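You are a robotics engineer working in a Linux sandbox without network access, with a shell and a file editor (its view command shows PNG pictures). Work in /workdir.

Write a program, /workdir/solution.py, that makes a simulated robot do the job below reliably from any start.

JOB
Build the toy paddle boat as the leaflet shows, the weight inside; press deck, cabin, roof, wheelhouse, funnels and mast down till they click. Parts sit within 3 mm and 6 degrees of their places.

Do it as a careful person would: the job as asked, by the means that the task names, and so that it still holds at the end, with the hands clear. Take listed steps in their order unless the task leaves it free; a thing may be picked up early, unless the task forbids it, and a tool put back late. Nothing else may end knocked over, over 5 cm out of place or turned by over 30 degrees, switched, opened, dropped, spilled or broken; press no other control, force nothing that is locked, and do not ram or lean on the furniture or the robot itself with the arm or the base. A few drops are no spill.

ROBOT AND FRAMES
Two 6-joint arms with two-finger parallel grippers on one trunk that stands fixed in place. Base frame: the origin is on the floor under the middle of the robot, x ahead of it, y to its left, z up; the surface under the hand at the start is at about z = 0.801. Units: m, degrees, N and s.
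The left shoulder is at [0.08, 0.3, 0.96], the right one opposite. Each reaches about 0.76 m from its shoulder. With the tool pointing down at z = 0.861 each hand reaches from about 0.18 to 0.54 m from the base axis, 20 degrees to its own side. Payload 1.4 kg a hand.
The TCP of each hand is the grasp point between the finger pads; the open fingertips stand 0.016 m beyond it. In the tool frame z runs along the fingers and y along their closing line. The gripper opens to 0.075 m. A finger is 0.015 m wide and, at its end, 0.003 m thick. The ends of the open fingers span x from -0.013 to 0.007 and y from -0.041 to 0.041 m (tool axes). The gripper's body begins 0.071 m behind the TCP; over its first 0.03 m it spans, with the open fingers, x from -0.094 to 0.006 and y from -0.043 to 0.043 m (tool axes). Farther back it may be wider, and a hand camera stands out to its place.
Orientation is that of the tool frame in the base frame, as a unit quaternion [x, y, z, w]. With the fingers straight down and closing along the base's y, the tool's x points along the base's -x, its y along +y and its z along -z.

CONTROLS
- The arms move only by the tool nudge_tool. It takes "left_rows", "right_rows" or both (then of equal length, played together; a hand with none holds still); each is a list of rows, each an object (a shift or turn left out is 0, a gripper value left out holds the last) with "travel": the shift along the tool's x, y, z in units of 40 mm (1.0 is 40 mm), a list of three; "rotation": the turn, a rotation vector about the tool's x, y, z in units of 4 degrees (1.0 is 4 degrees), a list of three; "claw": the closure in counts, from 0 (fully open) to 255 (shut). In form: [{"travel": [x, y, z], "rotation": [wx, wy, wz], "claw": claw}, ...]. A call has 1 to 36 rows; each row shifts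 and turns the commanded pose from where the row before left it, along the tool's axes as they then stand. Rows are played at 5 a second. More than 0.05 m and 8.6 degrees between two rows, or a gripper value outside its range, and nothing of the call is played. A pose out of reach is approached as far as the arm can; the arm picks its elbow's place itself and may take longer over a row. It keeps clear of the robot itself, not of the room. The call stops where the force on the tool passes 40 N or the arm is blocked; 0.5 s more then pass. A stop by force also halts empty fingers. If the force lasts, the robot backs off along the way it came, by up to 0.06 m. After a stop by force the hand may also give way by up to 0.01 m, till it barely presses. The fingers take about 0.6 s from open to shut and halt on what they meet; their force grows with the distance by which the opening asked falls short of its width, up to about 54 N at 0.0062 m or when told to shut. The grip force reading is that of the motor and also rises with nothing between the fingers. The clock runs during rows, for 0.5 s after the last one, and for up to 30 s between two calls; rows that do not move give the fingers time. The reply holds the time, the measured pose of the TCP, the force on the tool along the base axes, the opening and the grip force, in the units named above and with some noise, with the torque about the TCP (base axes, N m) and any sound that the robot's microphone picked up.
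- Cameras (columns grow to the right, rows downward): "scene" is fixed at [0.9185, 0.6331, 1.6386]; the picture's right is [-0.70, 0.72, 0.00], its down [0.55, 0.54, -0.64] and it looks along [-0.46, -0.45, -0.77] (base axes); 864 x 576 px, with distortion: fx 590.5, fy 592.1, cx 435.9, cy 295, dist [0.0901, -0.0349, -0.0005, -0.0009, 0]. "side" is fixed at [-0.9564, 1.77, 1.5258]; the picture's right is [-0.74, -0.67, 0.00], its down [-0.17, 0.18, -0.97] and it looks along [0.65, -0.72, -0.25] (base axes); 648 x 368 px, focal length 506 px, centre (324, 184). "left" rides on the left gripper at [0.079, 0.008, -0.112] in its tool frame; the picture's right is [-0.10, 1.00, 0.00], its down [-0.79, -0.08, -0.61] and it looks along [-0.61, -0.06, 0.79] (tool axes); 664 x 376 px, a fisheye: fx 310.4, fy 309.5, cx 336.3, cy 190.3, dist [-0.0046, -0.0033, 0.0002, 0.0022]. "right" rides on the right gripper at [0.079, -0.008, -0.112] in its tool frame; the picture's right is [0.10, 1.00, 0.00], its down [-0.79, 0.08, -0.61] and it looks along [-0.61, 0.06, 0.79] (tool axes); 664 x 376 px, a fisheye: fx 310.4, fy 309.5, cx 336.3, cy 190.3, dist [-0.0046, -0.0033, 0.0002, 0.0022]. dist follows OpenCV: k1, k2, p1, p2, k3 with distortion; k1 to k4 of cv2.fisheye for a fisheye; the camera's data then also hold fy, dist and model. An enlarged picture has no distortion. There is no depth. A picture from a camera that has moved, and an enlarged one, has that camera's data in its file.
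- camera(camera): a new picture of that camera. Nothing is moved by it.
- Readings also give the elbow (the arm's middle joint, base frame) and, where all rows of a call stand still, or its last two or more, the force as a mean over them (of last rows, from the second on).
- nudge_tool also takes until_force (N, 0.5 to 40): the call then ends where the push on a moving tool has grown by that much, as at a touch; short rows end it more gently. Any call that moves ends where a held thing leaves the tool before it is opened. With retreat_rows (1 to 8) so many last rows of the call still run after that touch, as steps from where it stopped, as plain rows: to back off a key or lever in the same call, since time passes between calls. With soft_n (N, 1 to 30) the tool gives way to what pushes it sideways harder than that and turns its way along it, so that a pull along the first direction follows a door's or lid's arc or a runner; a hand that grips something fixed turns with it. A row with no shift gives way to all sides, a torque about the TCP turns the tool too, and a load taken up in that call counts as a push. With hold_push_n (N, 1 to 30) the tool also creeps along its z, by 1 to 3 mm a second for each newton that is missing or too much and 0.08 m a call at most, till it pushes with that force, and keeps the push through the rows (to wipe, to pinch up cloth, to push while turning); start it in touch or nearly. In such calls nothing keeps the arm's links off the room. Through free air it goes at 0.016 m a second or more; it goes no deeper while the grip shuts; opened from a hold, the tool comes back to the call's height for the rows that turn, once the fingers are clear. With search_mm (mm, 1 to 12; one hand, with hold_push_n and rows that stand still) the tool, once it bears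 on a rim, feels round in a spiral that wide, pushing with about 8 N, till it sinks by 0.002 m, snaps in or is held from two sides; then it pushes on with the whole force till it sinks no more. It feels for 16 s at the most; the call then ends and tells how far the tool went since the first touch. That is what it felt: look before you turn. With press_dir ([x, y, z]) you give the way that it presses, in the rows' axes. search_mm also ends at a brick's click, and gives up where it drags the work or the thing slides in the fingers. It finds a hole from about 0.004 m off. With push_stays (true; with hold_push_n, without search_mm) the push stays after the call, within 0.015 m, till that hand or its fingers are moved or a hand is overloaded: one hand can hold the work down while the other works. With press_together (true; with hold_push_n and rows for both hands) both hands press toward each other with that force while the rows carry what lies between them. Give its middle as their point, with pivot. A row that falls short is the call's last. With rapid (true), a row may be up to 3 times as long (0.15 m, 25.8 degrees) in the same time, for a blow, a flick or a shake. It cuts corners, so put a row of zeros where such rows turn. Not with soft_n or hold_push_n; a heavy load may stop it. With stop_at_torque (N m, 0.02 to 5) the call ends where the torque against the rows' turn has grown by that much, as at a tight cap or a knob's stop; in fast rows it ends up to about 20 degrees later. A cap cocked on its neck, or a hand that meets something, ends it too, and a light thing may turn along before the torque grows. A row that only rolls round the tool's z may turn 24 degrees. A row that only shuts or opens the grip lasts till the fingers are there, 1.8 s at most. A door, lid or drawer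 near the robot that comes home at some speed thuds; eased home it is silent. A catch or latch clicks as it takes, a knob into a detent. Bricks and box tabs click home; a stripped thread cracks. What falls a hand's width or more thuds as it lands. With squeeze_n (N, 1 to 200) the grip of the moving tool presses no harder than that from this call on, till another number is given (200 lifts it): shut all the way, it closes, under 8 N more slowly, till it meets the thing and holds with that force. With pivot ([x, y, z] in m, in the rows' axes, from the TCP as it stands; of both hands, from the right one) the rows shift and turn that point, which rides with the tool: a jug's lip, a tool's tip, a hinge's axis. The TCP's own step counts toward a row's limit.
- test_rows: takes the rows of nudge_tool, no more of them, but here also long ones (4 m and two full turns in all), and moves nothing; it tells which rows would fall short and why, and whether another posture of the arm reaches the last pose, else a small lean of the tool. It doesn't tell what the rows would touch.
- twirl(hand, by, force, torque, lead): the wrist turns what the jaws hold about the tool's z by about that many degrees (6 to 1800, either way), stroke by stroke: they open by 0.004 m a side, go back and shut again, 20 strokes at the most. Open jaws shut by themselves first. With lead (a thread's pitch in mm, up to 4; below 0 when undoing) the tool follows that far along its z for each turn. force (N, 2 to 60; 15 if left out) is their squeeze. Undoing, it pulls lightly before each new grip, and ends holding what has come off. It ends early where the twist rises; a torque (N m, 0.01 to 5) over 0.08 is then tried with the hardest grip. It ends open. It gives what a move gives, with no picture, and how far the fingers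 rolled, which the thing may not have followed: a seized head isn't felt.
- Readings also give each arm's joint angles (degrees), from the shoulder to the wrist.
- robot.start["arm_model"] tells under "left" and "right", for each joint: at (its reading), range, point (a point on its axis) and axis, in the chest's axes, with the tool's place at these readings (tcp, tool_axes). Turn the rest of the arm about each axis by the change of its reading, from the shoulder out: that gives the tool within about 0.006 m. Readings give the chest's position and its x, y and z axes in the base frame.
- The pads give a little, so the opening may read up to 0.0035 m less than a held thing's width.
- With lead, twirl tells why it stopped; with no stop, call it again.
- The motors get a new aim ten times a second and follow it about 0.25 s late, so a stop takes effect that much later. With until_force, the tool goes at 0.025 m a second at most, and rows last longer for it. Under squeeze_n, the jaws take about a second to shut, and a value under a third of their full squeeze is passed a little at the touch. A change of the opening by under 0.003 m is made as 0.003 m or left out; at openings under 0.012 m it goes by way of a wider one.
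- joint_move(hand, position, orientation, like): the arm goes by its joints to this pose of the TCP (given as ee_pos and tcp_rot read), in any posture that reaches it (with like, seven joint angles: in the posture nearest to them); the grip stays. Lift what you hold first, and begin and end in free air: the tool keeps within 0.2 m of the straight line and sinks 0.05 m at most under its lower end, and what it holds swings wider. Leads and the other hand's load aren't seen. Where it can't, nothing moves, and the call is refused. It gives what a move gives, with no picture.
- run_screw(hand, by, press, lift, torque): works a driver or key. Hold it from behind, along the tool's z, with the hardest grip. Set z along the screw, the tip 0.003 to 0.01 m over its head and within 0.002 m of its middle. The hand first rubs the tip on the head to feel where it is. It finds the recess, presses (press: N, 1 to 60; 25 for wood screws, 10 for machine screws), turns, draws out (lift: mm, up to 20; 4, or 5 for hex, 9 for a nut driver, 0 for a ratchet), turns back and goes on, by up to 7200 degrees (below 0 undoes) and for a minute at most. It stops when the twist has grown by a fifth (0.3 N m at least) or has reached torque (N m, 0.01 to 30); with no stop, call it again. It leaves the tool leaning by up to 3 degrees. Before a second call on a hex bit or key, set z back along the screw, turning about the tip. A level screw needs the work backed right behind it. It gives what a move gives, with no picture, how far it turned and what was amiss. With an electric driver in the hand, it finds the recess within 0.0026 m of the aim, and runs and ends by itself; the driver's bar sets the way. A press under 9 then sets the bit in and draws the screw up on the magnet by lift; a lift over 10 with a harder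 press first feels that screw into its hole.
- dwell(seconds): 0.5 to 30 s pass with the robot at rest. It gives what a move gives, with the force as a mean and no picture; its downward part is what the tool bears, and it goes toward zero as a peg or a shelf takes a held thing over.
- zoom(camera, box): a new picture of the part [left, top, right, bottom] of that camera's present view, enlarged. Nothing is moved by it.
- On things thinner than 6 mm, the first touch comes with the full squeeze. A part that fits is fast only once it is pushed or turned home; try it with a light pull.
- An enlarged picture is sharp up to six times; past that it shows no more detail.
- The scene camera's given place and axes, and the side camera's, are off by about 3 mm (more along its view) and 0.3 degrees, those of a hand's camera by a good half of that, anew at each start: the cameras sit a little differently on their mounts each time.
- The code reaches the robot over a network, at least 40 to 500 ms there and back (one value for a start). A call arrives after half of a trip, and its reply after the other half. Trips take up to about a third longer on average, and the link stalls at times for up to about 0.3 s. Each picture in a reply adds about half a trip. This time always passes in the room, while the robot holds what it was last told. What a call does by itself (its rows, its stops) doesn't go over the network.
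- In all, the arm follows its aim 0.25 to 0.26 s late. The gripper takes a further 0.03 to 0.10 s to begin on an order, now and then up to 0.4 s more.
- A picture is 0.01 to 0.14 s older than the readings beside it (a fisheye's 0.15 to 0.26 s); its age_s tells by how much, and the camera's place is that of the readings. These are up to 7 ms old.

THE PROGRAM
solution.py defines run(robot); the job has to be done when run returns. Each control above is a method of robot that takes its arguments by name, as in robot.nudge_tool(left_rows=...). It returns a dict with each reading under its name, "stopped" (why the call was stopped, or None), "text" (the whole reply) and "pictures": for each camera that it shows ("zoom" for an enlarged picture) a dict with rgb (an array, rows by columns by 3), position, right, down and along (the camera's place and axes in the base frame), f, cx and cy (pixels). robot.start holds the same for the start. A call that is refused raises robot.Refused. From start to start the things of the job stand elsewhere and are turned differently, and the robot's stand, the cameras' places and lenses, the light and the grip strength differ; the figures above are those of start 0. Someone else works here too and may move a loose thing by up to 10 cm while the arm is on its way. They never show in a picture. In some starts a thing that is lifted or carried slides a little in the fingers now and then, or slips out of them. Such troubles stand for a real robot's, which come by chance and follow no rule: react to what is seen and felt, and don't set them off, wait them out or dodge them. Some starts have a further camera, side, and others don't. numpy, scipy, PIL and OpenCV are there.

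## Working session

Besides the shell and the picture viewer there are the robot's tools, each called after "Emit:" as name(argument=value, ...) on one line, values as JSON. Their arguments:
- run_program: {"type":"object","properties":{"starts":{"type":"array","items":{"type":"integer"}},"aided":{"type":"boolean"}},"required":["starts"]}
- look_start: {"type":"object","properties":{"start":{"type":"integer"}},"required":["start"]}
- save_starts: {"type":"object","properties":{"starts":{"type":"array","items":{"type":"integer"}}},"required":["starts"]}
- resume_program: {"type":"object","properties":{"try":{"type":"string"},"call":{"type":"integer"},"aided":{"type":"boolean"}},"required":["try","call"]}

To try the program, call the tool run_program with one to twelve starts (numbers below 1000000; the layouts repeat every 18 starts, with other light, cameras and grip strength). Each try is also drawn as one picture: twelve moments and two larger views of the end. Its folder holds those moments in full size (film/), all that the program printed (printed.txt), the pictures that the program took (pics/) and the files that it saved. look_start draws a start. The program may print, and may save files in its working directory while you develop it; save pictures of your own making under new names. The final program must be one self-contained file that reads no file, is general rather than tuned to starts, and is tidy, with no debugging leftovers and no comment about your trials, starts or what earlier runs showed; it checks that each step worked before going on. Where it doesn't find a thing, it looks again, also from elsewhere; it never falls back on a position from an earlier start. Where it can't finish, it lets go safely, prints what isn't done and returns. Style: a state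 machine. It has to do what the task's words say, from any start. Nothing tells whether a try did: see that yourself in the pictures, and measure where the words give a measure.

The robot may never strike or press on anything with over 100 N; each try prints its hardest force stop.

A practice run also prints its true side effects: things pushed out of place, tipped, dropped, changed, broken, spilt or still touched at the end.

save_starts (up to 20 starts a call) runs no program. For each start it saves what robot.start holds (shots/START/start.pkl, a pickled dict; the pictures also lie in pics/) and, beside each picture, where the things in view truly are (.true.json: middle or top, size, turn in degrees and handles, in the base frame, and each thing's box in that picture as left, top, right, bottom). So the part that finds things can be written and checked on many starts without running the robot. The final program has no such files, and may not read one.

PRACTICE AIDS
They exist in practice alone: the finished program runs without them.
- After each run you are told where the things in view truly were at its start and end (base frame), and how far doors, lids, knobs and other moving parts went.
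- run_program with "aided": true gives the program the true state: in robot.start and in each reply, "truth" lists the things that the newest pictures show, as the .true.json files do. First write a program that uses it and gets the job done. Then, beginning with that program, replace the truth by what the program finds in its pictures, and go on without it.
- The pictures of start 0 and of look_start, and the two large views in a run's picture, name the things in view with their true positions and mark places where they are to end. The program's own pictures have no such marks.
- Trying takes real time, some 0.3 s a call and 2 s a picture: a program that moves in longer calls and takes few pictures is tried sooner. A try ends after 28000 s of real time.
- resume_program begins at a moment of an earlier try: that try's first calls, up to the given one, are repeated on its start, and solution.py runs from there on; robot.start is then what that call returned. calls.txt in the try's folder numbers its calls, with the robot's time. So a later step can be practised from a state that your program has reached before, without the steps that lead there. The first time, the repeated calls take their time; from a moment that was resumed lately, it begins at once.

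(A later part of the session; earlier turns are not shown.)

```bash
cd /workdir; cat src/n_machine.py src/m_rig.py
```

```text
from m_rig import *  # build: drop


# ----------------------------------------------------------------------------
# The state machine
# ----------------------------------------------------------------------------

class State(Enum):
    SURVEY = auto()
    CHOOSE = auto()
    SEARCH = auto()
    FETCH = auto()
    SET_DOWN = auto()
    FIT = auto()
    PRESS = auto()
    CHECK = auto()
    RECOVER = auto()
    FINISH = auto()
    END = auto()


STAND_OFF = 0.045
MOST_ATTEMPTS = 9


def backed_off(tool, by=STAND_OFF):
    return shifted(tool, -by * tool[:3, 2])


class Builder:
    def __init__(self, robot):
        self.world = World(robot.start)
        self.rig = Rig(robot, self.world)
        self.part = self.transfer = None
        self.shunned, self.attempts, self.sought = [], 0, set()

    def run(self):
        state = State.SURVEY
        while state is not State.END:
            trace(state.name, self.part and nm(self.part))  # dev
            try:
                state = getattr(self, state.name.lower())()
            except Setback as setback:
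                trace("SETBACK", setback)  # dev
                state = State.RECOVER

    def survey(self):
        world, rig = self.world, self.rig
        for arm in world.arms:
            rig.slide(arm, shifted(arm.hand.pose, Z * max(0, 1.0 - arm.hand.pose[2, 3])), 0.03)
            rig.follow(arm, np.linspace(arm.aim, lookout(arm), 8)[1:])
            world.gauge_camera(arm, rig.snap(arm, arm.hand.pose[:3, 3], 0.055))
        views = [rig.snap(arm, apply(arm.camera.pose, (0, -0.5, 1)), 2) for arm in world.arms]
        world.locate_board(views)
        world.update(views)
        self.spot_all(world.missing[:5], SURE)
        for y in (0.12, 0.37, -0.12, -0.37):
            self.look_over(apply(world.board.pose, (0, y, 0)), 0.18)
        self.spot_all(world.missing, SURE)
        self.spot_all(world.missing, LIKELY)
        return State.CHOOSE

    def look_over(self, point, radius):
        """Look down on a place with the nearer hand."""
        world, rig = self.world, self.rig
        arm = world.arms[int(point[1] < 0)]
        if length(world.other(arm).hand.pose[:3, 3] - point) < 0.3:
            rig.park(world.other(arm))
        if rig.aim_camera(arm, point, radius / 2, (0.3, 0.36, 0.45), (45, 57, 69), world.known, [arm.camera.pose[:3, 3], point - X]):
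            rig.look([arm], point, radius)

    def spot_all(self, parts, least):
        for part in parts:
            self.world.spot(part, self.world.album, least)

    def choose(self):
        world = self.world
        part = next((part for part in world.parts[1:] if not part.done), None)
        if part is not self.part:
            self.part, self.shunned, self.attempts = part, [], 0
        self.attempts += 1
        if part is None or self.attempts > MOST_ATTEMPTS:
            return State.FINISH
        self.sought -= {part, world.hull}
        if set(world.missing) - self.sought:
            return State.SEARCH
        self.transfer = GripPlanner(world, part, self.shunned).first_transfer()
        return State.FETCH if self.transfer else State.FINISH

    def search(self):
        """Look for a missing part where it was last seen, then all along the board."""
        world = self.world
        part = next(part for part in world.missing if part not in self.sought)
        self.sought.add(part)
        world.album.clear()
        places = [apply(world.board.pose, (0, y + RANDOM.uniform(-0.03, 0.03), 0)) for y in np.linspace(-0.4, 0.4, 5)]
        for place in sorted(places, key=lambda place: length(place - part.centre)):
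            self.look_over(place, 0.18)
            if world.spot(part, world.album[-1:], SURE):
                break
        else:
            world.spot(part, world.album, LIKELY)
        self.spot_all(world.missing, SURE)
        self.sought &= set(world.missing)
        return State.CHOOSE

    def fetch(self):
        world, rig, part, transfer, arm = self.world, self.rig, self.part, self.transfer, self.transfer.arm
        planned = part.pose @ transfer.grasp
        rig.set_opening(arm, transfer.grip.opening)
        rig.travel(arm, arm.nearest_joints(backed_off(planned)))
        world.belief.loosen(part, spread([2, 2, 0.5], [1, 1, 3]))
        for margin, distances in ((0.06, (0.03, 0.018)), (0.025, (0.008, 0))):
            shown = agreement(rig.look([arm], part.centre, part.shape.radius + margin), part)
            if shown < SURE and part.parent in (world.board, None):
                world.spot(part, world.album[-1:], max(shown, LIKELY))
            if not world.knows(part) or length(difference(part.pose @ transfer.grasp, planned) / spread(12, 12)) > 1:
                trace("  MOVED", mmdeg(difference(part.pose @ transfer.grasp, planned)))  # dev
                rig.slide(arm, backed_off(planned))
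                return State.CHOOSE
            for distance in distances:
                rig.ease(arm, backed_off(part.pose @ transfer.grasp, distance))
        miss = difference(inverse(arm.hand.pose) @ part.pose @ transfer.grasp, np.eye(4))
        trace("  grasp miss", mmdeg(miss))  # dev
        self.shunned.append(planned)
        rig.set_opening(arm, 0)
        if not transfer.grip.fits(arm.width):
            raise Setback(f"the fingers missed the {part.kind.name}")
        arm.held = part
        in_hand = nudged(np.eye(4), miss * (1, 0, 1, 0, 1, 0)) @ inverse(transfer.grasp)
        world.place(part, arm.hand.pose @ in_hand, arm.hand, spread([1.5, 0.7, 1.5], 2.5))
        rig.slide(arm, shifted(arm.hand.pose, Z * 0.035))
        return State.SET_DOWN if transfer.onto is world.board else State.FIT

    def over(self, height):
        """The tool's pose with the held part so high above its goal."""
        if not self.world.knows(self.transfer.onto):
            raise Setback("the boat is not where it was")
        return shifted(self.transfer.goal, Z * height) @ inverse(self.part.local)

    def let_go(self):
        part, transfer, arm = self.part, self.transfer, self.transfer.arm
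        self.rig.set_opening(arm, transfer.grip.opening)
        arm.held = None
        self.world.place(part, transfer.goal, transfer.onto, spread(1.5, 3))
        self.rig.slide(arm, backed_off(arm.hand.pose))

    def set_down(self):
        rig, part, arm = self.rig, self.part, self.transfer.arm
        rig.travel(arm, arm.nearest_joints(self.over(0.025)))
        rig.look([arm], part.centre, 0.15)
        for height in (12, 4):
            rig.ease(arm, self.over(height * MM))
        rig.slide(arm, self.over(-2 * MM), 0.002)
        self.let_go()
        rig.look([arm], part.centre, part.shape.radius + 0.05)
        return State.CHOOSE

    def fit(self):
        world, rig, part, transfer, arm = self.world, self.rig, self.part, self.transfer, self.transfer.arm
        kind, other = part.kind, world.other(arm)
        rig.travel(arm, arm.nearest_joints(self.over(kind.depth + 0.028)))
        mouth, radius = transfer.goal[:3, 3] + Z * kind.depth, part.shape.radius + 0.025
        watched = rig.aim_camera(other, mouth + Z * 0.012, 0.012, (0.2, 0.26, 0.33, 0.42), (15, 25, 35, 50), [part], [arm.camera.pose[:3, 3]])
        self.eyes = [arm, other] if watched else [arm]
        rig.look(self.eyes, mouth, 0.12)
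        clicks = rig.clicks
        for attempt in range(4):
            for height in (18, 11):
                rig.ease(arm, self.over(kind.depth + height * MM))
            rig.look(self.eyes, mouth + Z * 0.015, radius)
            trace("  in hand", mmdeg(difference(part.local, inverse(transfer.grasp))))  # dev
            for height in (7, 3):
                rig.ease(arm, self.over(kind.depth + height * MM))
            rig.look(self.eyes, mouth + Z * 0.01, radius)
            miss = difference(part.pose, shifted(transfer.goal, Z * kind.depth))
            trace("  above", mmdeg(miss))  # dev
            if length(miss[:2]) < (1.2 + 0.5 * attempt) * MM:
                rig.slide(arm, self.over(kind.depth + min(miss[2], 3 * MM) - 2 * MM))
                rig.slide(arm, self.over(kind.drop or -3 * MM), 0.0025)
                trace("  down", mmdeg(difference(part.pose, transfer.goal)))  # dev
                if (part.pose - transfer.goal)[2, 3] < kind.drop + 4 * MM:
                    break
            trace("  AGAIN")  # dev
            rig.slide(arm, self.over(kind.depth + 0.025))
            world.belief.loosen(part, spread(1, 2))
        else:
            raise Setback(f"the {kind.name} does not go onto its seat")
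        if kind.press_points and rig.clicks == clicks:
            rig.push_down(arm, part.centre)
        part.clicked = rig.clicks > clicks
        self.let_go()
        return State.CHECK

    def check(self):
        part = self.part
        edges = self.rig.look(self.eyes, part.centre, part.shape.radius + 0.04)
        trace("  CHECKED", nm(part), part.clicked, "%.2f" % agreement(edges, part), mmdeg(difference(part.pose, self.transfer.goal)))  # dev
        if not self.world.knows(part):
            return State.CHOOSE
        shift, angle = part.misfit()
        part.done = part.clicked or shift < 2.2 * MM and angle < 4 * DEG
        return State.CHOOSE

    def recover(self):
        world, rig = self.world, self.rig
        self.attempts += 1
        if self.transfer is None or self.attempts > MOST_ATTEMPTS:
            return State.END
        arm, grip = self.transfer.arm, self.transfer.grip
        if arm.held and grip.fits(arm.width):
            return State.END
        if arm.held:
            arm.held = None
            world.forget(self.part)
        rig.set_opening(arm, grip.opening)
        rig.slide(arm, backed_off(arm.hand.pose))
        return State.CHOOSE

    def finish(self):
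        for arm in self.world.arms:
            self.rig.park(arm)
        return State.END


def run(robot):
    Builder(robot).run()
from l_plan import *  # build: drop


# ----------------------------------------------------------------------------
# Moving the arms and taking pictures
# ----------------------------------------------------------------------------

ROW_TRAVEL, ROW_TURN, MOST_ROWS = 0.04, 4 * DEG, 36
SQUEEZE, PUSHES, MOST_TRIM = 40, (9, 16, 22, 28, 34), spread([5, 5, 10], 1.2)


class Setback(Exception):
    """A move or a step did not come out as it should."""


def lookout(arm, outwards=-8):
    """A high posture from which the hand's camera has the counter in view."""
    return np.radians([outwards * SIDE[arm.name], 8, 72, 85, 0, 0])


class Rig:
    def __init__(self, robot, world):
        self.robot, self.world = robot, world
        self.clicks = 0

    def send(self, arm, rows, **options):
        for first in range(0, len(rows), MOST_ROWS):
            reply = self.robot.nudge_tool(**{f"{arm.name}_rows": rows[first:first + MOST_ROWS]}, **options)
            for each in self.world.arms:
                each.read(reply)
            self.clicks += any(sound in str(reply.get("heard")) for sound in ("snap", "click"))
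            if reply["stopped"]:
                arm.aim, arm.target, arm.trim = arm.q, arm.q, np.zeros(6)
                raise Setback(f"the {arm.name} arm was stopped: {reply['stopped']}")

    def command(self, arm, aims):
        """Send the arm's command through these postures, and let the arm come to rest."""
        aims = np.clip(aims, JOINT_LOW, JOINT_HIGH)
        rows, last = [], forward(arm.name, arm.aim)[0]
        for target in forward(arm.name, aims)[0]:
            for step in straight(last, target, 0.045):
                change, last = inverse(last) @ step, step
                rows.append({"travel": (change[:3, 3] / ROW_TRAVEL).tolist(),
                             "rotation": (turn_vector(change[:3, :3]) / ROW_TURN).tolist()})
        arm.aim = aims[-1]
        self.send(arm, rows + [{}])

    def follow(self, arm, way):
        arm.target, arm.trim = way[-1], np.zeros(6)
        self.command(arm, way)

    def slide(self, arm, tool, pitch=0.008):
        """Take the tool straight to a pose, by so many metres a row, leading it by the arm's trim."""
        way = arm.nearest_joints(straight(arm.tool(arm.target), tool, pitch))
        arm.target = way[-1]
        self.command(arm, solve_joints(arm.name, nudged(forward(arm.name, way)[0], arm.trim))[0])
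        trace("      move", arm.name, len(way), "miss", mmdeg(difference(arm.tool(arm.q), tool)), "trim", mmdeg(arm.trim), "F", arm.force)  # dev

    def ease(self, arm, tool):
        """A step through free air. The joints trail alike while they keep going one way, so the lag is the next trim."""
        self.slide(arm, tool, 0.006)
        lag = difference(*forward(arm.name, [arm.aim, arm.q])[0])
        arm.trim = np.clip(0.2 * arm.trim + 0.8 * lag, -MOST_TRIM, MOST_TRIM)

    def push_down(self, arm, point):
        """Press down at a point, harder by steps, till it clicks. The soft joints are wound up so as not to push sideways."""
        clicks, relaxed = self.clicks, arm.aim
        for force in PUSHES:
            wrench = force * np.r_[-Z, np.cross(point - arm.hand.pose[:3, 3], -Z)]
            wound = arm.q + wrench @ jacobian(arm.name, arm.q + arm.errors) / JOINT_STIFFNESS
            self.command(arm, np.linspace(arm.aim, wound, 4)[1:])
            trace("      pushed", force, arm.force, mmdeg(difference(arm.hand.pose, arm.tool(arm.target))))  # dev
            if self.clicks > clicks or length((arm.hand.pose - arm.tool(arm.target))[:3, 3]) > (8 + 0.6 * force) * MM:
                break
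        self.command(arm, np.linspace(arm.aim, relaxed, 5)[1:])

    def set_opening(self, arm, opening):
        if abs(arm.width - opening) > 2 * MM:
            self.send(arm, [{"claw": round(255 * (1 - opening / OPEN))}], squeeze_n=SQUEEZE)
            trace("      opening", opening / MM, arm.width / MM)  # dev

    def travel(self, arm, goal):
        """Take the arm to a posture by a free way; the other arm makes room if it has to."""
        room, other = Room(self.world, arm), self.world.other(arm)
        way, shortfall = route(room, goal)
        if not other.held and (shortfall or room.arm_gap(goal) < min(0.05, room.arm_gap(goal, False))):
            self.park(other)
            way, shortfall = route(Room(self.world, arm), goal)
        trace("    travel", arm.name, goal / DEG, "shortfall %.1f" % (shortfall / MM))  # dev
        if shortfall > 8 * MM:
            raise Setback(f"there is no free way for the {arm.name} arm")
        self.follow(arm, way)

    def park(self, arm):
        if abs(arm.q - lookout(arm, 30)).max() > 5 * DEG:
            self.follow(arm, route(Room(self.world, arm), lookout(arm, 30))[0])

    def snap(self, arm, point, radius):
        picture = self.robot.zoom(camera=arm.name, box=arm.box_round(point, radius))["pictures"]["zoom"]
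        return self.world.view(arm, picture)

    def look(self, arms, point, radius):
        return self.world.update([self.snap(arm, point, radius) for arm in arms])

    def aim_camera(self, arm, point, radius, distances, elevations, but=(), unlike=()):
        """Bring the hand's camera where it has a ball in view, from another side than the given eyes; False if it can't."""
        world, room, other = self.world, Room(self.world, arm), self.world.other(arm)
        postures, eyes = viewpoints(room, point, distances, elevations)
        screens = [other.hand, *other.fingers, *other.links(), *[part for part in world.known if part not in but]]
        hidden = np.mean([cast(spot, eyes - spot, screens)[0] < 1 for spot in point + radius * directions(10)], 0)
        costs = 4 * hidden + 0.25 * abs(postures - arm.q).max(1) + 3 * np.linalg.norm(eyes - point, axis=1)
        for eye in unlike:
            costs += 1.5 * (unit(eyes - point) @ unit(eye - point)) ** 2
        free = (postures[k] for k in np.argsort(costs)[:150] if room.gap(postures[k]) > 0.02)
        for posture in itertools.islice(free, 4):
            way, shortfall = route(room, posture)
            if not shortfall:
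                trace("    aim", arm.name, posture / DEG, "of", len(postures))  # dev
                self.follow(arm, way)
                return True
        trace("    NO VIEWPOINT", arm.name, len(postures))  # dev
        return False
```

```bash
cd /workdir; cat src/_head.txt src/a_geometry.py src/b_kinematics.py src/d_shapes.py src/h_kit.py
```

```text
"""Builds the toy paddle boat.

The parts are found by fitting their models to pictures from the two hand cameras. The same fits tell how far each hand
is from where its joints say it is. One hand carries a part while the other watches it meet its seat, and a state machine
works through the leaflet's steps, checking each one before it goes on.
"""

import itertools
import math
from dataclasses import dataclass
from enum import Enum, auto
from functools import cache, cached_property

import cv2
import numpy as np
from scipy.spatial import ConvexHull, Delaunay
from scipy.spatial.transform import Rotation

cv2.setNumThreads(1)
TR = dict(calls=0); trace = trace_look = mmdeg = nm = lambda *a: None  # build: drop

# ----------------------------------------------------------------------------
# Poses: 4 x 4 matrices, lengths in metres
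# ----------------------------------------------------------------------------

MM = 0.001
DEG = math.pi / 180
X, Y, Z = np.eye(3)


def unit(v):
    v = np.asarray(v, float)
    return v / np.maximum(np.linalg.norm(v, axis=-1, keepdims=True), 1e-12)


def length(v):
    return float(np.linalg.norm(v))


def turn(vector):
    if np.ndim(vector) > 1:
        return Rotation.from_rotvec(vector).as_matrix()
    return cv2.Rodrigues(np.asarray(vector, float).reshape(3, 1))[0]


def turn_vector(rotation):
    return Rotation.from_matrix(rotation).as_rotvec()


def turn_between(a, b):
    """The smallest rotation that takes direction a to direction b."""
    axis = np.cross(a, b)
    if length(axis) < 1e-9:
        axis = 1e-9 * unit(np.cross(a, X if abs(a[0]) < 0.9 else Y))
    return turn(unit(axis) * math.atan2(length(axis), np.dot(a, b)))


def angle_between(a, b):
    return math.atan2(length(np.cross(a, b)), np.dot(a, b))


def wrap(angle):
    return (angle + math.pi) % (2 * math.pi) - math.pi


def pose(rotation=None, position=(0, 0, 0)):
    result = np.zeros(np.broadcast_shapes(np.shape(rotation)[:-2], np.shape(position)[:-1]) + (4, 4))
    result[..., :3, :3] = np.eye(3) if rotation is None else rotation
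    result[..., :3, 3] = position
    result[..., 3, 3] = 1
    return result


def inverse(t):
    back = t[..., :3, :3].swapaxes(-1, -2)
    return pose(back, -(back @ t[..., :3, 3:])[..., 0])


def shifted(t, offset):
    return pose(t[..., :3, :3], t[..., :3, 3] + offset)


def apply(t, points):
    """Points moved by one pose, or a list of points moved by each of many poses."""
    origin = t[:3, 3] if t.ndim == 2 else t[..., None, :3, 3]
    return np.asarray(points) @ t[..., :3, :3].swapaxes(-1, -2) + origin


def nudged(t, step):
    """The pose shifted by step[:3] and turned about its own origin by step[3:]."""
    return pose(turn(step[..., 3:]) @ t[..., :3, :3], t[..., :3, 3] + step[..., :3])


def difference(a, b):
    """The step for which nudged(b, step) is a."""
    return np.r_[a[:3, 3] - b[:3, 3], turn_vector(a[:3, :3] @ b[:3, :3].T)]


def heading(t):
    return math.atan2(t[1, 0], t[0, 0])


def skew(v):
    return np.array([[0, -v[2], v[1]], [v[2], 0, -v[0]], [-v[1], v[0], 0.0]])


def spread(shift, tilt):
    """A step, or the standard deviations of a pose, from millimetres and degrees (one number, or one an axis)."""
    return np.r_[np.ones(3) * shift * MM, np.ones(3) * tilt * DEG]
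from a_geometry import *  # build: drop


# ----------------------------------------------------------------------------
# Arm kinematics. Joints: yaw, shoulder, elbow, wrist pitch, wrist yaw, roll
# ----------------------------------------------------------------------------

SIDE = {"left": 1, "right": -1}
SHOULDER_OUT, UPPER_ARM, WRIST_LINK = 0.02, 0.264, 0.0739
FOREARM, FOREARM_BEND = math.hypot(0.245, 0.06), math.atan2(0.06, 0.245)
WRIST_TO_TCP = np.array([0.044, 0.0, 0.1664])
FINGERS_DOWN = np.diag([-1.0, 1.0, -1.0])
JOINT_LOW = np.radians([-120, -88, 28, -88, -88, -118])
JOINT_HIGH = np.radians([120, 118, 164, 88, 88, 118])


def arm_base(hand):
    return np.array([0.06, 0.3 * SIDE[hand], 0.96])


def axis_turns(axis, angles):
    """Rotation matrices about one of the base axes (0, 1 or 2)."""
    i, j = (axis + 1) % 3, (axis + 2) % 3
    result = np.zeros(np.shape(angles) + (3, 3))
    result[..., axis, axis] = 1
    result[..., i, i] = result[..., j, j] = np.cos(angles)
    result[..., j, i] = np.sin(angles)
    result[..., i, j] = -result[..., j, i]
    return result


def forward(hand, q):
    """Tool poses, and each joint's point and axis, for joint angles of shape (..., 6)."""
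    q = np.asarray(q, float)
    yaw = axis_turns(2, q[..., 0])
    out, across = yaw[..., 0], yaw[..., 1]

    def link(angle):
        return out * np.sin(angle)[..., None] + Z * np.cos(angle)[..., None]

    pitch = q[..., 1:4].sum(-1)
    shoulder = arm_base(hand) + SHOULDER_OUT * out
    elbow = shoulder + UPPER_ARM * link(q[..., 1])
    wrist = elbow + FOREARM * link(q[..., 1] + q[..., 2] - FOREARM_BEND)
    centre = wrist + WRIST_LINK * link(pitch)
    pitched = yaw @ axis_turns(1, pitch - math.pi)
    rotation = pitched @ axis_turns(0, q[..., 4]) @ axis_turns(2, q[..., 5]) @ FINGERS_DOWN
    tool = pose(rotation, centre + rotation @ WRIST_TO_TCP)
    points = [shoulder - SHOULDER_OUT * out, shoulder, elbow, wrist, centre, centre]
    axes = [yaw[..., 2], across, across, across, pitched[..., 0], -rotation[..., 2]]
    return tool, np.stack(points, -2), np.stack(axes, -2)


def solve_joints(hand, tool, errors=0):
    """Joint angles for tool poses, and their room to the nearest limit (below 0: out of reach)."""
    rotation = tool[..., :3, :3]
    centre = tool[..., :3, 3] - rotation @ WRIST_TO_TCP - arm_base(hand)
    yaw = np.arctan2(centre[..., 1], centre[..., 0])
    m = axis_turns(2, -yaw) @ rotation @ FINGERS_DOWN
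    lean = np.arctan2(m[..., 0, 2], m[..., 2, 2])
    wrist_yaw = -np.arcsin(np.clip(m[..., 1, 2], -1, 1))
    roll = np.arctan2(m[..., 1, 0], m[..., 1, 1])
    out = np.hypot(centre[..., 0], centre[..., 1]) - SHOULDER_OUT + WRIST_LINK * np.sin(lean)
    up = centre[..., 2] + WRIST_LINK * np.cos(lean)
    cosine = (out**2 + up**2 - UPPER_ARM**2 - FOREARM**2) / (2 * UPPER_ARM * FOREARM)
    bend = np.arccos(np.clip(cosine, -1, 1))
    shoulder = np.arctan2(out, up) - np.arctan2(FOREARM * np.sin(bend), UPPER_ARM + FOREARM * np.cos(bend))
    elbow = bend + FOREARM_BEND
    q = np.stack([yaw, shoulder, elbow, lean + math.pi - shoulder - elbow, wrist_yaw, roll], -1) - errors
    return q, np.minimum(q - JOINT_LOW, JOINT_HIGH - q).min(-1)


def jacobian(hand, q):
    """The tool's shift and turn (base axes) for a small turn of each joint."""
    tool, points, axes = forward(hand, q)
    return np.vstack([np.cross(axes, tool[:3, 3] - points).T, axes.T])
from c_mesh import *  # build: drop


# ----------------------------------------------------------------------------
# The kit. A part stands on z = 0 with x towards the bow, as it does on the boat
# ----------------------------------------------------------------------------

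HALF_OUTLINE = np.array([(97.9, 2.8), (94.4, 8.2), (82.6, 20.4), (65.3, 31.8), (45.3, 38.9),
                         (20.4, 42), (-30.1, 42), (-74.2, 41.0), (-80.1, 36.0)])
BOAT_OUTLINE = np.vstack([HALF_OUTLINE, HALF_OUTLINE[::-1] * (1, -1)])
HULL_TOP, POCKET_FLOOR, FORK_FLOOR, DECK_TOP, CABIN_TOP = 36.2, 20.3, 35.0, 4.5, 34
ROOF_UNDER, ROOF_TOP, MAST_SHOULDER = 9.6, 14.5, 61.8
STERN_PEG, BOW_PEG, FORK_X = -61.1, 63.8, -110.1
FUNNEL_X, FUNNEL_Y, WHEELHOUSE_X = -24.2, 15.0, 20.6
BOARD_HALF, BOARD_THICKNESS, LEAFLET_HALF = np.array([118, 430]), 8, 213


def peg(at, radius, low, high, chamfer, paint):
    return loft(rounds([(radius, low), (radius, high - chamfer), (radius - chamfer, high)], at, 16), paint)


def hull_shape():
    pocket = rectangle(20.5, 10.6)
    sections = [(0, 86.0, 70.1, -0.0), (6, 92.3, 83.8, 0.3), (14, 96.7, 93.1, 0.1), (24, 99.2, 98.2, -0.0)]
    rings = [level(BOAT_OUTLINE * (long, wide) / 100 + (aft, 0), z) for z, long, wide, aft in sections]
    rings.append(level(BOAT_OUTLINE, HULL_TOP))
    body = (walls(rings, RED) + walls([level(pocket, HULL_TOP), level(pocket, POCKET_FLOOR)], RED)
            + lid(rings[0][::-1], RED) + lid(level(pocket, POCKET_FLOOR), RED)
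            + lid(rings[-1], RED, [level(pocket, HULL_TOP)]))
    solids = [body, peg((STERN_PEG, 0), 4.5, HULL_TOP, 55, 1.4, RED), peg((BOW_PEG, 0), 3.9, HULL_TOP, 55, 1.4, RED)]
    prong = np.array([(3.5, FORK_FLOOR), (3.6, 43.7), (1.6, 47.0)])
    prong = np.vstack([prong, prong[::-1] * (-1, 1)])
    for y in np.array([-1, 1]) * 30.5:
        solids.append(prism(rectangle(21.9, 3.4, at=(-100, y)), 24.3, FORK_FLOOR, RED))
        for x in FORK_X + np.array([-1, 1]) * 7.3:
            solids.append(sideways(prong + (x, 0), *(y + np.array([-1, 1]) * 3.3), RED))
    return Shape(*solids, spacing=2)


def weight_shape():
    inner, outer, chamfer = rectangle(19.0, 9.0), rectangle(20, 10), 1.5
    return Shape(loft([level(inner, 0), level(outer, chamfer), level(outer, 22 - chamfer), level(inner, 22)], STEEL))


def deck_shape():
    holes = [circle(5.3, (STERN_PEG, 0), 16), circle(4.8, (BOW_PEG, 0), 16)]
    plate = walls([level(BOAT_OUTLINE, 0), level(BOAT_OUTLINE, DECK_TOP)], YELLOW)
    for hole in holes:
        plate += walls([level(hole, DECK_TOP), level(hole, 0)], YELLOW)
    plate += lid(level(BOAT_OUTLINE, DECK_TOP), YELLOW, [level(hole, DECK_TOP) for hole in holes])
    plate += lid(level(BOAT_OUTLINE, 0)[::-1], YELLOW, [level(hole, 0) for hole in holes])
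    boss = rectangle(29.7, 17.9)
    return Shape(plate, loft([level(boss, DECK_TOP), level(boss, 16.5), level(rectangle(28.8, 16.9), 19)], YELLOW),
                 spacing=2)


def ring_shape():
    upper = [(15.3, 7.0), (12.2, 10), (7.8, 10), (5.2, 7.5)]
    profile = [(radius, 10 - z) for radius, z in upper[::-1]] + upper
    faces = walls(rounds(profile + profile[:1], sides=20), WHITE)
    stripe = [(i // 2 % 20 + 1) % 5 < 2 and 1 <= i // 40 <= 5 for i in range(len(faces))]
    return Shape([(triangle, RED if red else WHITE) for (triangle, _), red in zip(faces, stripe)])


def wheel_shape():
    """The wheel lies about its own origin, with the axle along z."""
    inside, outside = 20.1, 23.0
    half = [prism(circle(21.8, sides=32), inside, outside, GREEN), peg((0, 0), 3.0, outside, 36.9, 0.4, GREEN)]
    paddles = prism(circle(19, sides=16), -inside, inside, GREEN)
    return Shape(*half, *[moved(solid, (180, 0, 0)) for solid in half], fillers=[paddles])


def cabin_shape():
    outer, inner = rectangle(36, 24, 4.8), np.repeat(rectangle(30.8, 18.8), 5, axis=0)
    rings = [level(inner, 0), level(outer, 0), level(outer, 7.0), level(outer, CABIN_TOP),
             level(inner, CABIN_TOP), level(inner, 0)]
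    solids = [walls(rings, [WHITE, BLUE, WHITE, WHITE, WHITE])]
    for x, about in itertools.product(np.array([-1, 0, 1]) * 21.0, (0, 180)):
        for radius, out, paint in ((6.3, 2410, YELLOW), (4.6, 2420, NAVY)):
            porthole = lid(level(circle(radius, (x, 22.9), 12), out / 100), paint)
            solids.append(moved(moved(porthole, (90, 0, 0)), (0, 0, about)))
    return Shape(*solids, spacing=2)


def roof_shape():
    boss, cap = [rectangle(half, half, at=(WHEELHOUSE_X, 0)) for half in (8.9, 8.0)]
    return Shape(prism(rectangle(41, 28, 6.4), ROOF_UNDER, ROOF_TOP, BLUE),
                 prism(rectangle(30, 18), 0, ROOF_UNDER, BLUE),
                 loft([level(boss, ROOF_TOP), level(boss, 25.4), level(cap, 27.3)], BLUE),
                 *[peg((FUNNEL_X, y), 4.0, ROOF_TOP, 29.5, 1.2, BLUE) for y in (-FUNNEL_Y, FUNNEL_Y)])


def wheelhouse_shape():
    sill, eaves = 14.5, 26.8

    def square(half, corner, z):
        return level(rectangle(half, half, corner), z)

    solids = [loft([square(14.7, 1.7, z) for z in (0, sill)], WHITE),
              loft([square(14.7, 1.1, z) for z in (sill, eaves)], WHITE),
              loft([square(15.6, 1, eaves), square(16.3, 2, 27.4), square(16.5, 2, 29.5), square(16.2, 1, 30)], RED)]
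    window = moved(lid(level(rectangle(10.1, 4.6, at=(0, 19.4)), 15), NAVY), (90, 0, 0))
    return Shape(*solids, *[moved(window, (0, 0, about)) for about in (0, 90, 180, 270)])


def funnel_shape():
    radius, band, cap = 9.1, 36.0, 9.9
    profile = [(4.5, 15), (4.4, 2), (5.7, 0), (radius, 0), (radius, band), (9.2, band), (cap, 43.0), (9.0, 44)]
    return Shape(loft(rounds(profile), [ORANGE] * 4 + [NAVY] * 3))


def mast_shape():
    foot, shaft, pin = 9.6, 6.1, 3.1
    profile = [(foot, 0), (foot, 16.7), (7.6, 18.7), (shaft, 18.7), (shaft, 61.2), (5.6, MAST_SHOULDER),
               (pin, MAST_SHOULDER), (pin, 79.6), (2.0, 81)]
    return Shape(loft(rounds(profile, sides=16), WHITE))


def flag_shape():
    outer, mouth, bore = 6.9, 4.7, 3.5
    profile = [(mouth, 0), (outer, 0), (outer, 17), (mouth, 17), (bore, 15.9), (bore, 1), (mouth, 0)]
    pennant = sideways([(6, 1.3), (26.8, 8.7), (6, 16.0)], *(np.array([-1, 1]) * 1.0), GREEN)
    return Shape(walls(rounds(profile, sides=16), GREEN), pennant, spacing=1)


# ----------------------------------------------------------------------------
# The work place, in the axes of the board's top: x to the back, y to the left
# ----------------------------------------------------------------------------

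def block(x, y, z, paint):
    """A box between the limits given for each axis."""
    return prism(np.array([(x[1], y[1]), (x[0], y[1]), (x[0], y[0]), (x[1], y[0])]), *z, paint)


def board_shape():
    """Where the leaflet's foot runs beside the mat's edge, the two are hard to tell apart: a filler hides that stretch."""
    outline = rectangle(*BOARD_HALF, 11.2)
    rim = walls([level(outline, -BOARD_THICKNESS), level(outline, 0)], OTHER)
    foot = block((115, 125), (-LEAFLET_HALF, LEAFLET_HALF), (0, 2), OTHER)
    return Shape(lid(level(outline, 0), MAT), fillers=[rim, foot], spacing=5)


def fittings_shape():
    """The two rails and the pin that are fixed to the board."""
    rails = [block((-69, -11), (y - 3, y + 3), (0, 7), BEIGE) for y in (273, 307)]
    return Shape(*rails, prism(circle(3, (-50, 387), 8), 0, 13, BEIGE))


def backdrop_shape():
    """The room kept free for the leaflet on its stand and for the things that stand in a row behind the board."""
    leaflet = sideways([(120, -8), (500, -8), (500, 270), (310, 270), (120, 6)], -LEAFLET_HALF, LEAFLET_HALF, OTHER)
    jars = [prism(circle(radius, (177, y), 12), -8, top, OTHER) for y, radius, top in ((-286, 30, 92), (-395, 24, 30))]
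    rows = [block((front, 500), span, (-8, top), OTHER) for front, span, top in
            ((157, (260, 310), 68), (153, (-560, -440), 25), (160, (-800, 800), 5), (160, (455, 800), 35), (205, (-800, 800), 40), (260, (-800, 800), 200))]
    return Shape(leaflet, *jars, *rows, spacing=100)


# ----------------------------------------------------------------------------
# The hand, in tool axes
# ----------------------------------------------------------------------------

def finger_shape(way):
    """The finger on the side of +y (way 1) or -y (way -1), with its pad at y = 0."""
    sections = [(-66, -88, 6.5, 3.6, 31.0), (-58, -88, 6.5, 3.4, 30.0), (-40, -56.2, 5.7, 3.0, 18.9),
                (-12.4, -29.9, 5.6, 0.8, 7.6), (13.3, -7.8, 6.2, 0.0, 2.5), (14.9, -4.5, 3.9, 0.1, 2.0)]
    rings = [level(np.array([(front, out), (back, out), (back, pad), (front, pad)])[::way] * (1, way), z)
             for z, back, front, pad, out in sections]
    return Shape(loft(rings[2:4], BLACK), loft(rings[3:], BLACK), fillers=[loft(rings[:3], BLACK)], spacing=1)


def palm_shape():
    camera = moved(block((-11, 11), (-20, 20), (-11, 11), BLACK), (0, -38, 0), (79, 0, -112))
    return Shape(block((-94, 7), (-54, 54), (-104, -64), BLACK), prism(circle(33, (-44, 0), 10), -205, -104, BLACK),
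                 block((-20, 70), (-13, 13), (-120, -108), BLACK), camera, spacing=6)
from g_fit import *  # build: drop


# ----------------------------------------------------------------------------
# What each kind of part is like, how it can be held and where it belongs
# ----------------------------------------------------------------------------

@dataclass
class Hold:
    """A place for the pads, in millimetres: their middle, the closing line and the part's width there."""
    point: tuple
    closing: np.ndarray
    width: float
    cost: float = 0.0


@dataclass(eq=False)
class Kind:
    name: str
    shape: Shape
    paints: list
    ups: list
    folds: int = 1
    holds: tuple = ()
    depth: float = 0.0
    drop: float = 0.0
    press_points: tuple = ()
    flips: bool = False

    @property
    def is_round(self):
        return self.folds == ROUND

    @cached_property
    def turns(self):
        """The turns that leave the part as it is."""
        turns = pose(turn(Z * np.arange(self.folds)[:, None] * 2 * math.pi / self.folds))
        flip = pose(turn(X * math.pi), 2 * self.shape.centre[2] * Z)
        return np.concatenate([turns, turns @ flip]) if self.flips else turns

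    @cached_property
    def rests(self):
        """For each of the ups, the pose in which the part lies on z = 0 with its middle over the origin."""
        shape, rests = self.shape, []
        faces = ConvexHull(shape.corners).equations
        heights = -faces @ np.r_[shape.patches[0].mean(0), 1]
        for up in self.ups:
            face = faces[np.argmin(heights + (faces[:, :3] @ up > -0.9))]
            rotation = turn_between(face[:3], -Z)
            rests.append(pose(rotation, np.r_[-(rotation @ shape.centre)[:2], -face[3]]))
        return np.array(rests)


ROUND = 24

# paints: by which it is spotted; ups: its directions that may point up when it lies loose; folds: its symmetry;
# depth: how far it slides onto its seat; drop: how far above the seat it may be let go; press_points: if it clicks
HULL = Kind("hull", hull_shape(), [RED], [Z])
WEIGHT = Kind("weight", weight_shape(), [STEEL], [Z, Y, X], 2,
              (Hold((0, 0, 16), Y, 20), Hold((0, 0, 16), X, 40), Hold((0, 0, 11), X, 40), Hold((0, 0, 11), Y, 20),
               Hold((0, 0, 11), Z, 22)), 16 * MM, 7 * MM, flips=True)
DECK = Kind("deck", deck_shape(), [YELLOW], [Z], 1, (Hold((2, 0, 12), Y, 35.8), Hold((0, 0, 12), X, 59.4, 0.3)),
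            19 * MM, press_points=((0, 0, 19), (22, 0, 19), (-22, 0, 19)))
RING = Kind("life ring", ring_shape(), [RED, WHITE], [Z], ROUND, (Hold((0, 0, 5.5), Y, 30.4),), 14.5 * MM, 2 * MM)
WHEEL = Kind("paddle wheel", wheel_shape(), [GREEN], [X], ROUND, (Hold((12, 0, 0), Z, 46), Hold((0, 0, 0), Y, 42, 2)),
             12 * MM, 2 * MM, flips=True)
CABIN = Kind("cabin", cabin_shape(), [WHITE], [Z, -Z, Y, X], 2,
             (Hold((0, 0, 24), Y, 48), Hold((33.4, 0, 24), X, 5.2, 1), Hold((0, 21.4, 24), Y, 5.2, 1),
              Hold((0, 21.4, 17), Z, 34, 1)),
             14.5 * MM, press_points=((0, 21.4, 34), (0, -21.4, 34), (33.4, 0, 34), (-33.4, 0, 34)))
ROOF = Kind("roof", roof_shape(), [BLUE], [Z, -Z], 1,
            (Hold((0, 0, 12), Y, 56), Hold((WHEELHOUSE_X, 0, 21), Y, 17.8, 0.5), Hold((WHEELHOUSE_X, 0, 21), X, 17.8, 0.5)),
            10 * MM, press_points=((-3, 0, ROOF_TOP), (WHEELHOUSE_X, 0, 27.3)))
WHEELHOUSE = Kind("wheelhouse", wheelhouse_shape(), [RED, WHITE], [Z, X, -Z], 4,
                  (Hold((0, 0, 25), Y, 33), Hold((0, 0, 15), Z, 30, 1)), 13 * MM, press_points=((0, 0, 30),))
FUNNEL = Kind("funnel", funnel_shape(), [ORANGE], [X, Z, -Z], ROUND, (Hold((0, 0, 27), Y, 18.6), Hold((0, 0, 22), Z, 44, 1)),
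              14.5 * MM, press_points=((0, 0, 44),))
MAST = Kind("mast", mast_shape(), [WHITE], [Z, X], ROUND, (Hold((0, 0, 45), Y, 12.2),), 14.5 * MM, press_points=((0, 0, 81),))
FLAG = Kind("flag", flag_shape(), [GREEN], [Z, Y], 1,
            (*[Hold((0, 0, 9), turn(Z * angle * DEG) @ Y, 13.8, abs(angle) / 60) for angle in range(-60, 61, 15)],
             Hold((0, 0, 8.5), Z, 17, 1)), 19 * MM, 1.5 * MM, flips=True)

# The leaflet's steps in their order: the kind of part, the step that it sits on, and its seat there in millimetres
LEAFLET = [(WEIGHT, HULL, (0, 0, POCKET_FLOOR)),
           (DECK, HULL, (0, 0, HULL_TOP)),
           (RING, HULL, (STERN_PEG, 0, HULL_TOP + DECK_TOP)),
           (WHEEL, HULL, (FORK_X, 0, FORK_FLOOR + 3)),
           (CABIN, DECK, (0, 0, DECK_TOP)),
           (ROOF, CABIN, (0, 0, CABIN_TOP - ROOF_UNDER)),
           (WHEELHOUSE, ROOF, (WHEELHOUSE_X, 0, ROOF_TOP)),
           (FUNNEL, ROOF, (FUNNEL_X, FUNNEL_Y, ROOF_TOP)),
           (FUNNEL, ROOF, (FUNNEL_X, -FUNNEL_Y, ROOF_TOP)),
           (MAST, HULL, (BOW_PEG, 0, HULL_TOP + DECK_TOP)),
           (FLAG, MAST, (0, 0, MAST_SHOULDER))]


class Part(Frame):
    """One piece of the kit. It has a parent while its place is known."""

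    def __init__(self, kind, support=None, seat=(0, 0, 0)):
        super().__init__(np.eye(4), shape=kind.shape)
        self.kind, self.support = kind, support
        self.seat = pose(turn(X * 90 * DEG) if kind is WHEEL else None, np.array(seat) * MM)
        self.clicked = self.done = False

    def misfit(self):
        """How far the part is from its seat, and by what angle it is turned from it."""
        seats, where = self.support.pose @ self.seat @ self.kind.turns, self.pose
        seat = seats[np.argmax((seats[:, :3, :3] * where[:3, :3]).sum((1, 2)))]
        angle = angle_between(seat[:3, 2], where[:3, 2]) if self.kind.is_round else length(difference(where, seat)[3:])
        return length(self.centre - apply(seat, self.shape.centre)), angle


def joined_kind(parts):
    """The first of the parts with the others on it, as one thing to look for."""
    solids, fillers = [], []
    for part in parts:
        step = difference(inverse(parts[0].pose) @ part.pose, np.eye(4))
        solids += [moved(solid, step[3:] / DEG, step[:3] / MM) for solid in part.shape.solids]
        fillers += [moved(solid, step[3:] / DEG, step[:3] / MM) for solid in part.shape.fillers]
    return Kind("boat", Shape(*solids, fillers=fillers, spacing=2.5), [RED, YELLOW], [Z])
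```

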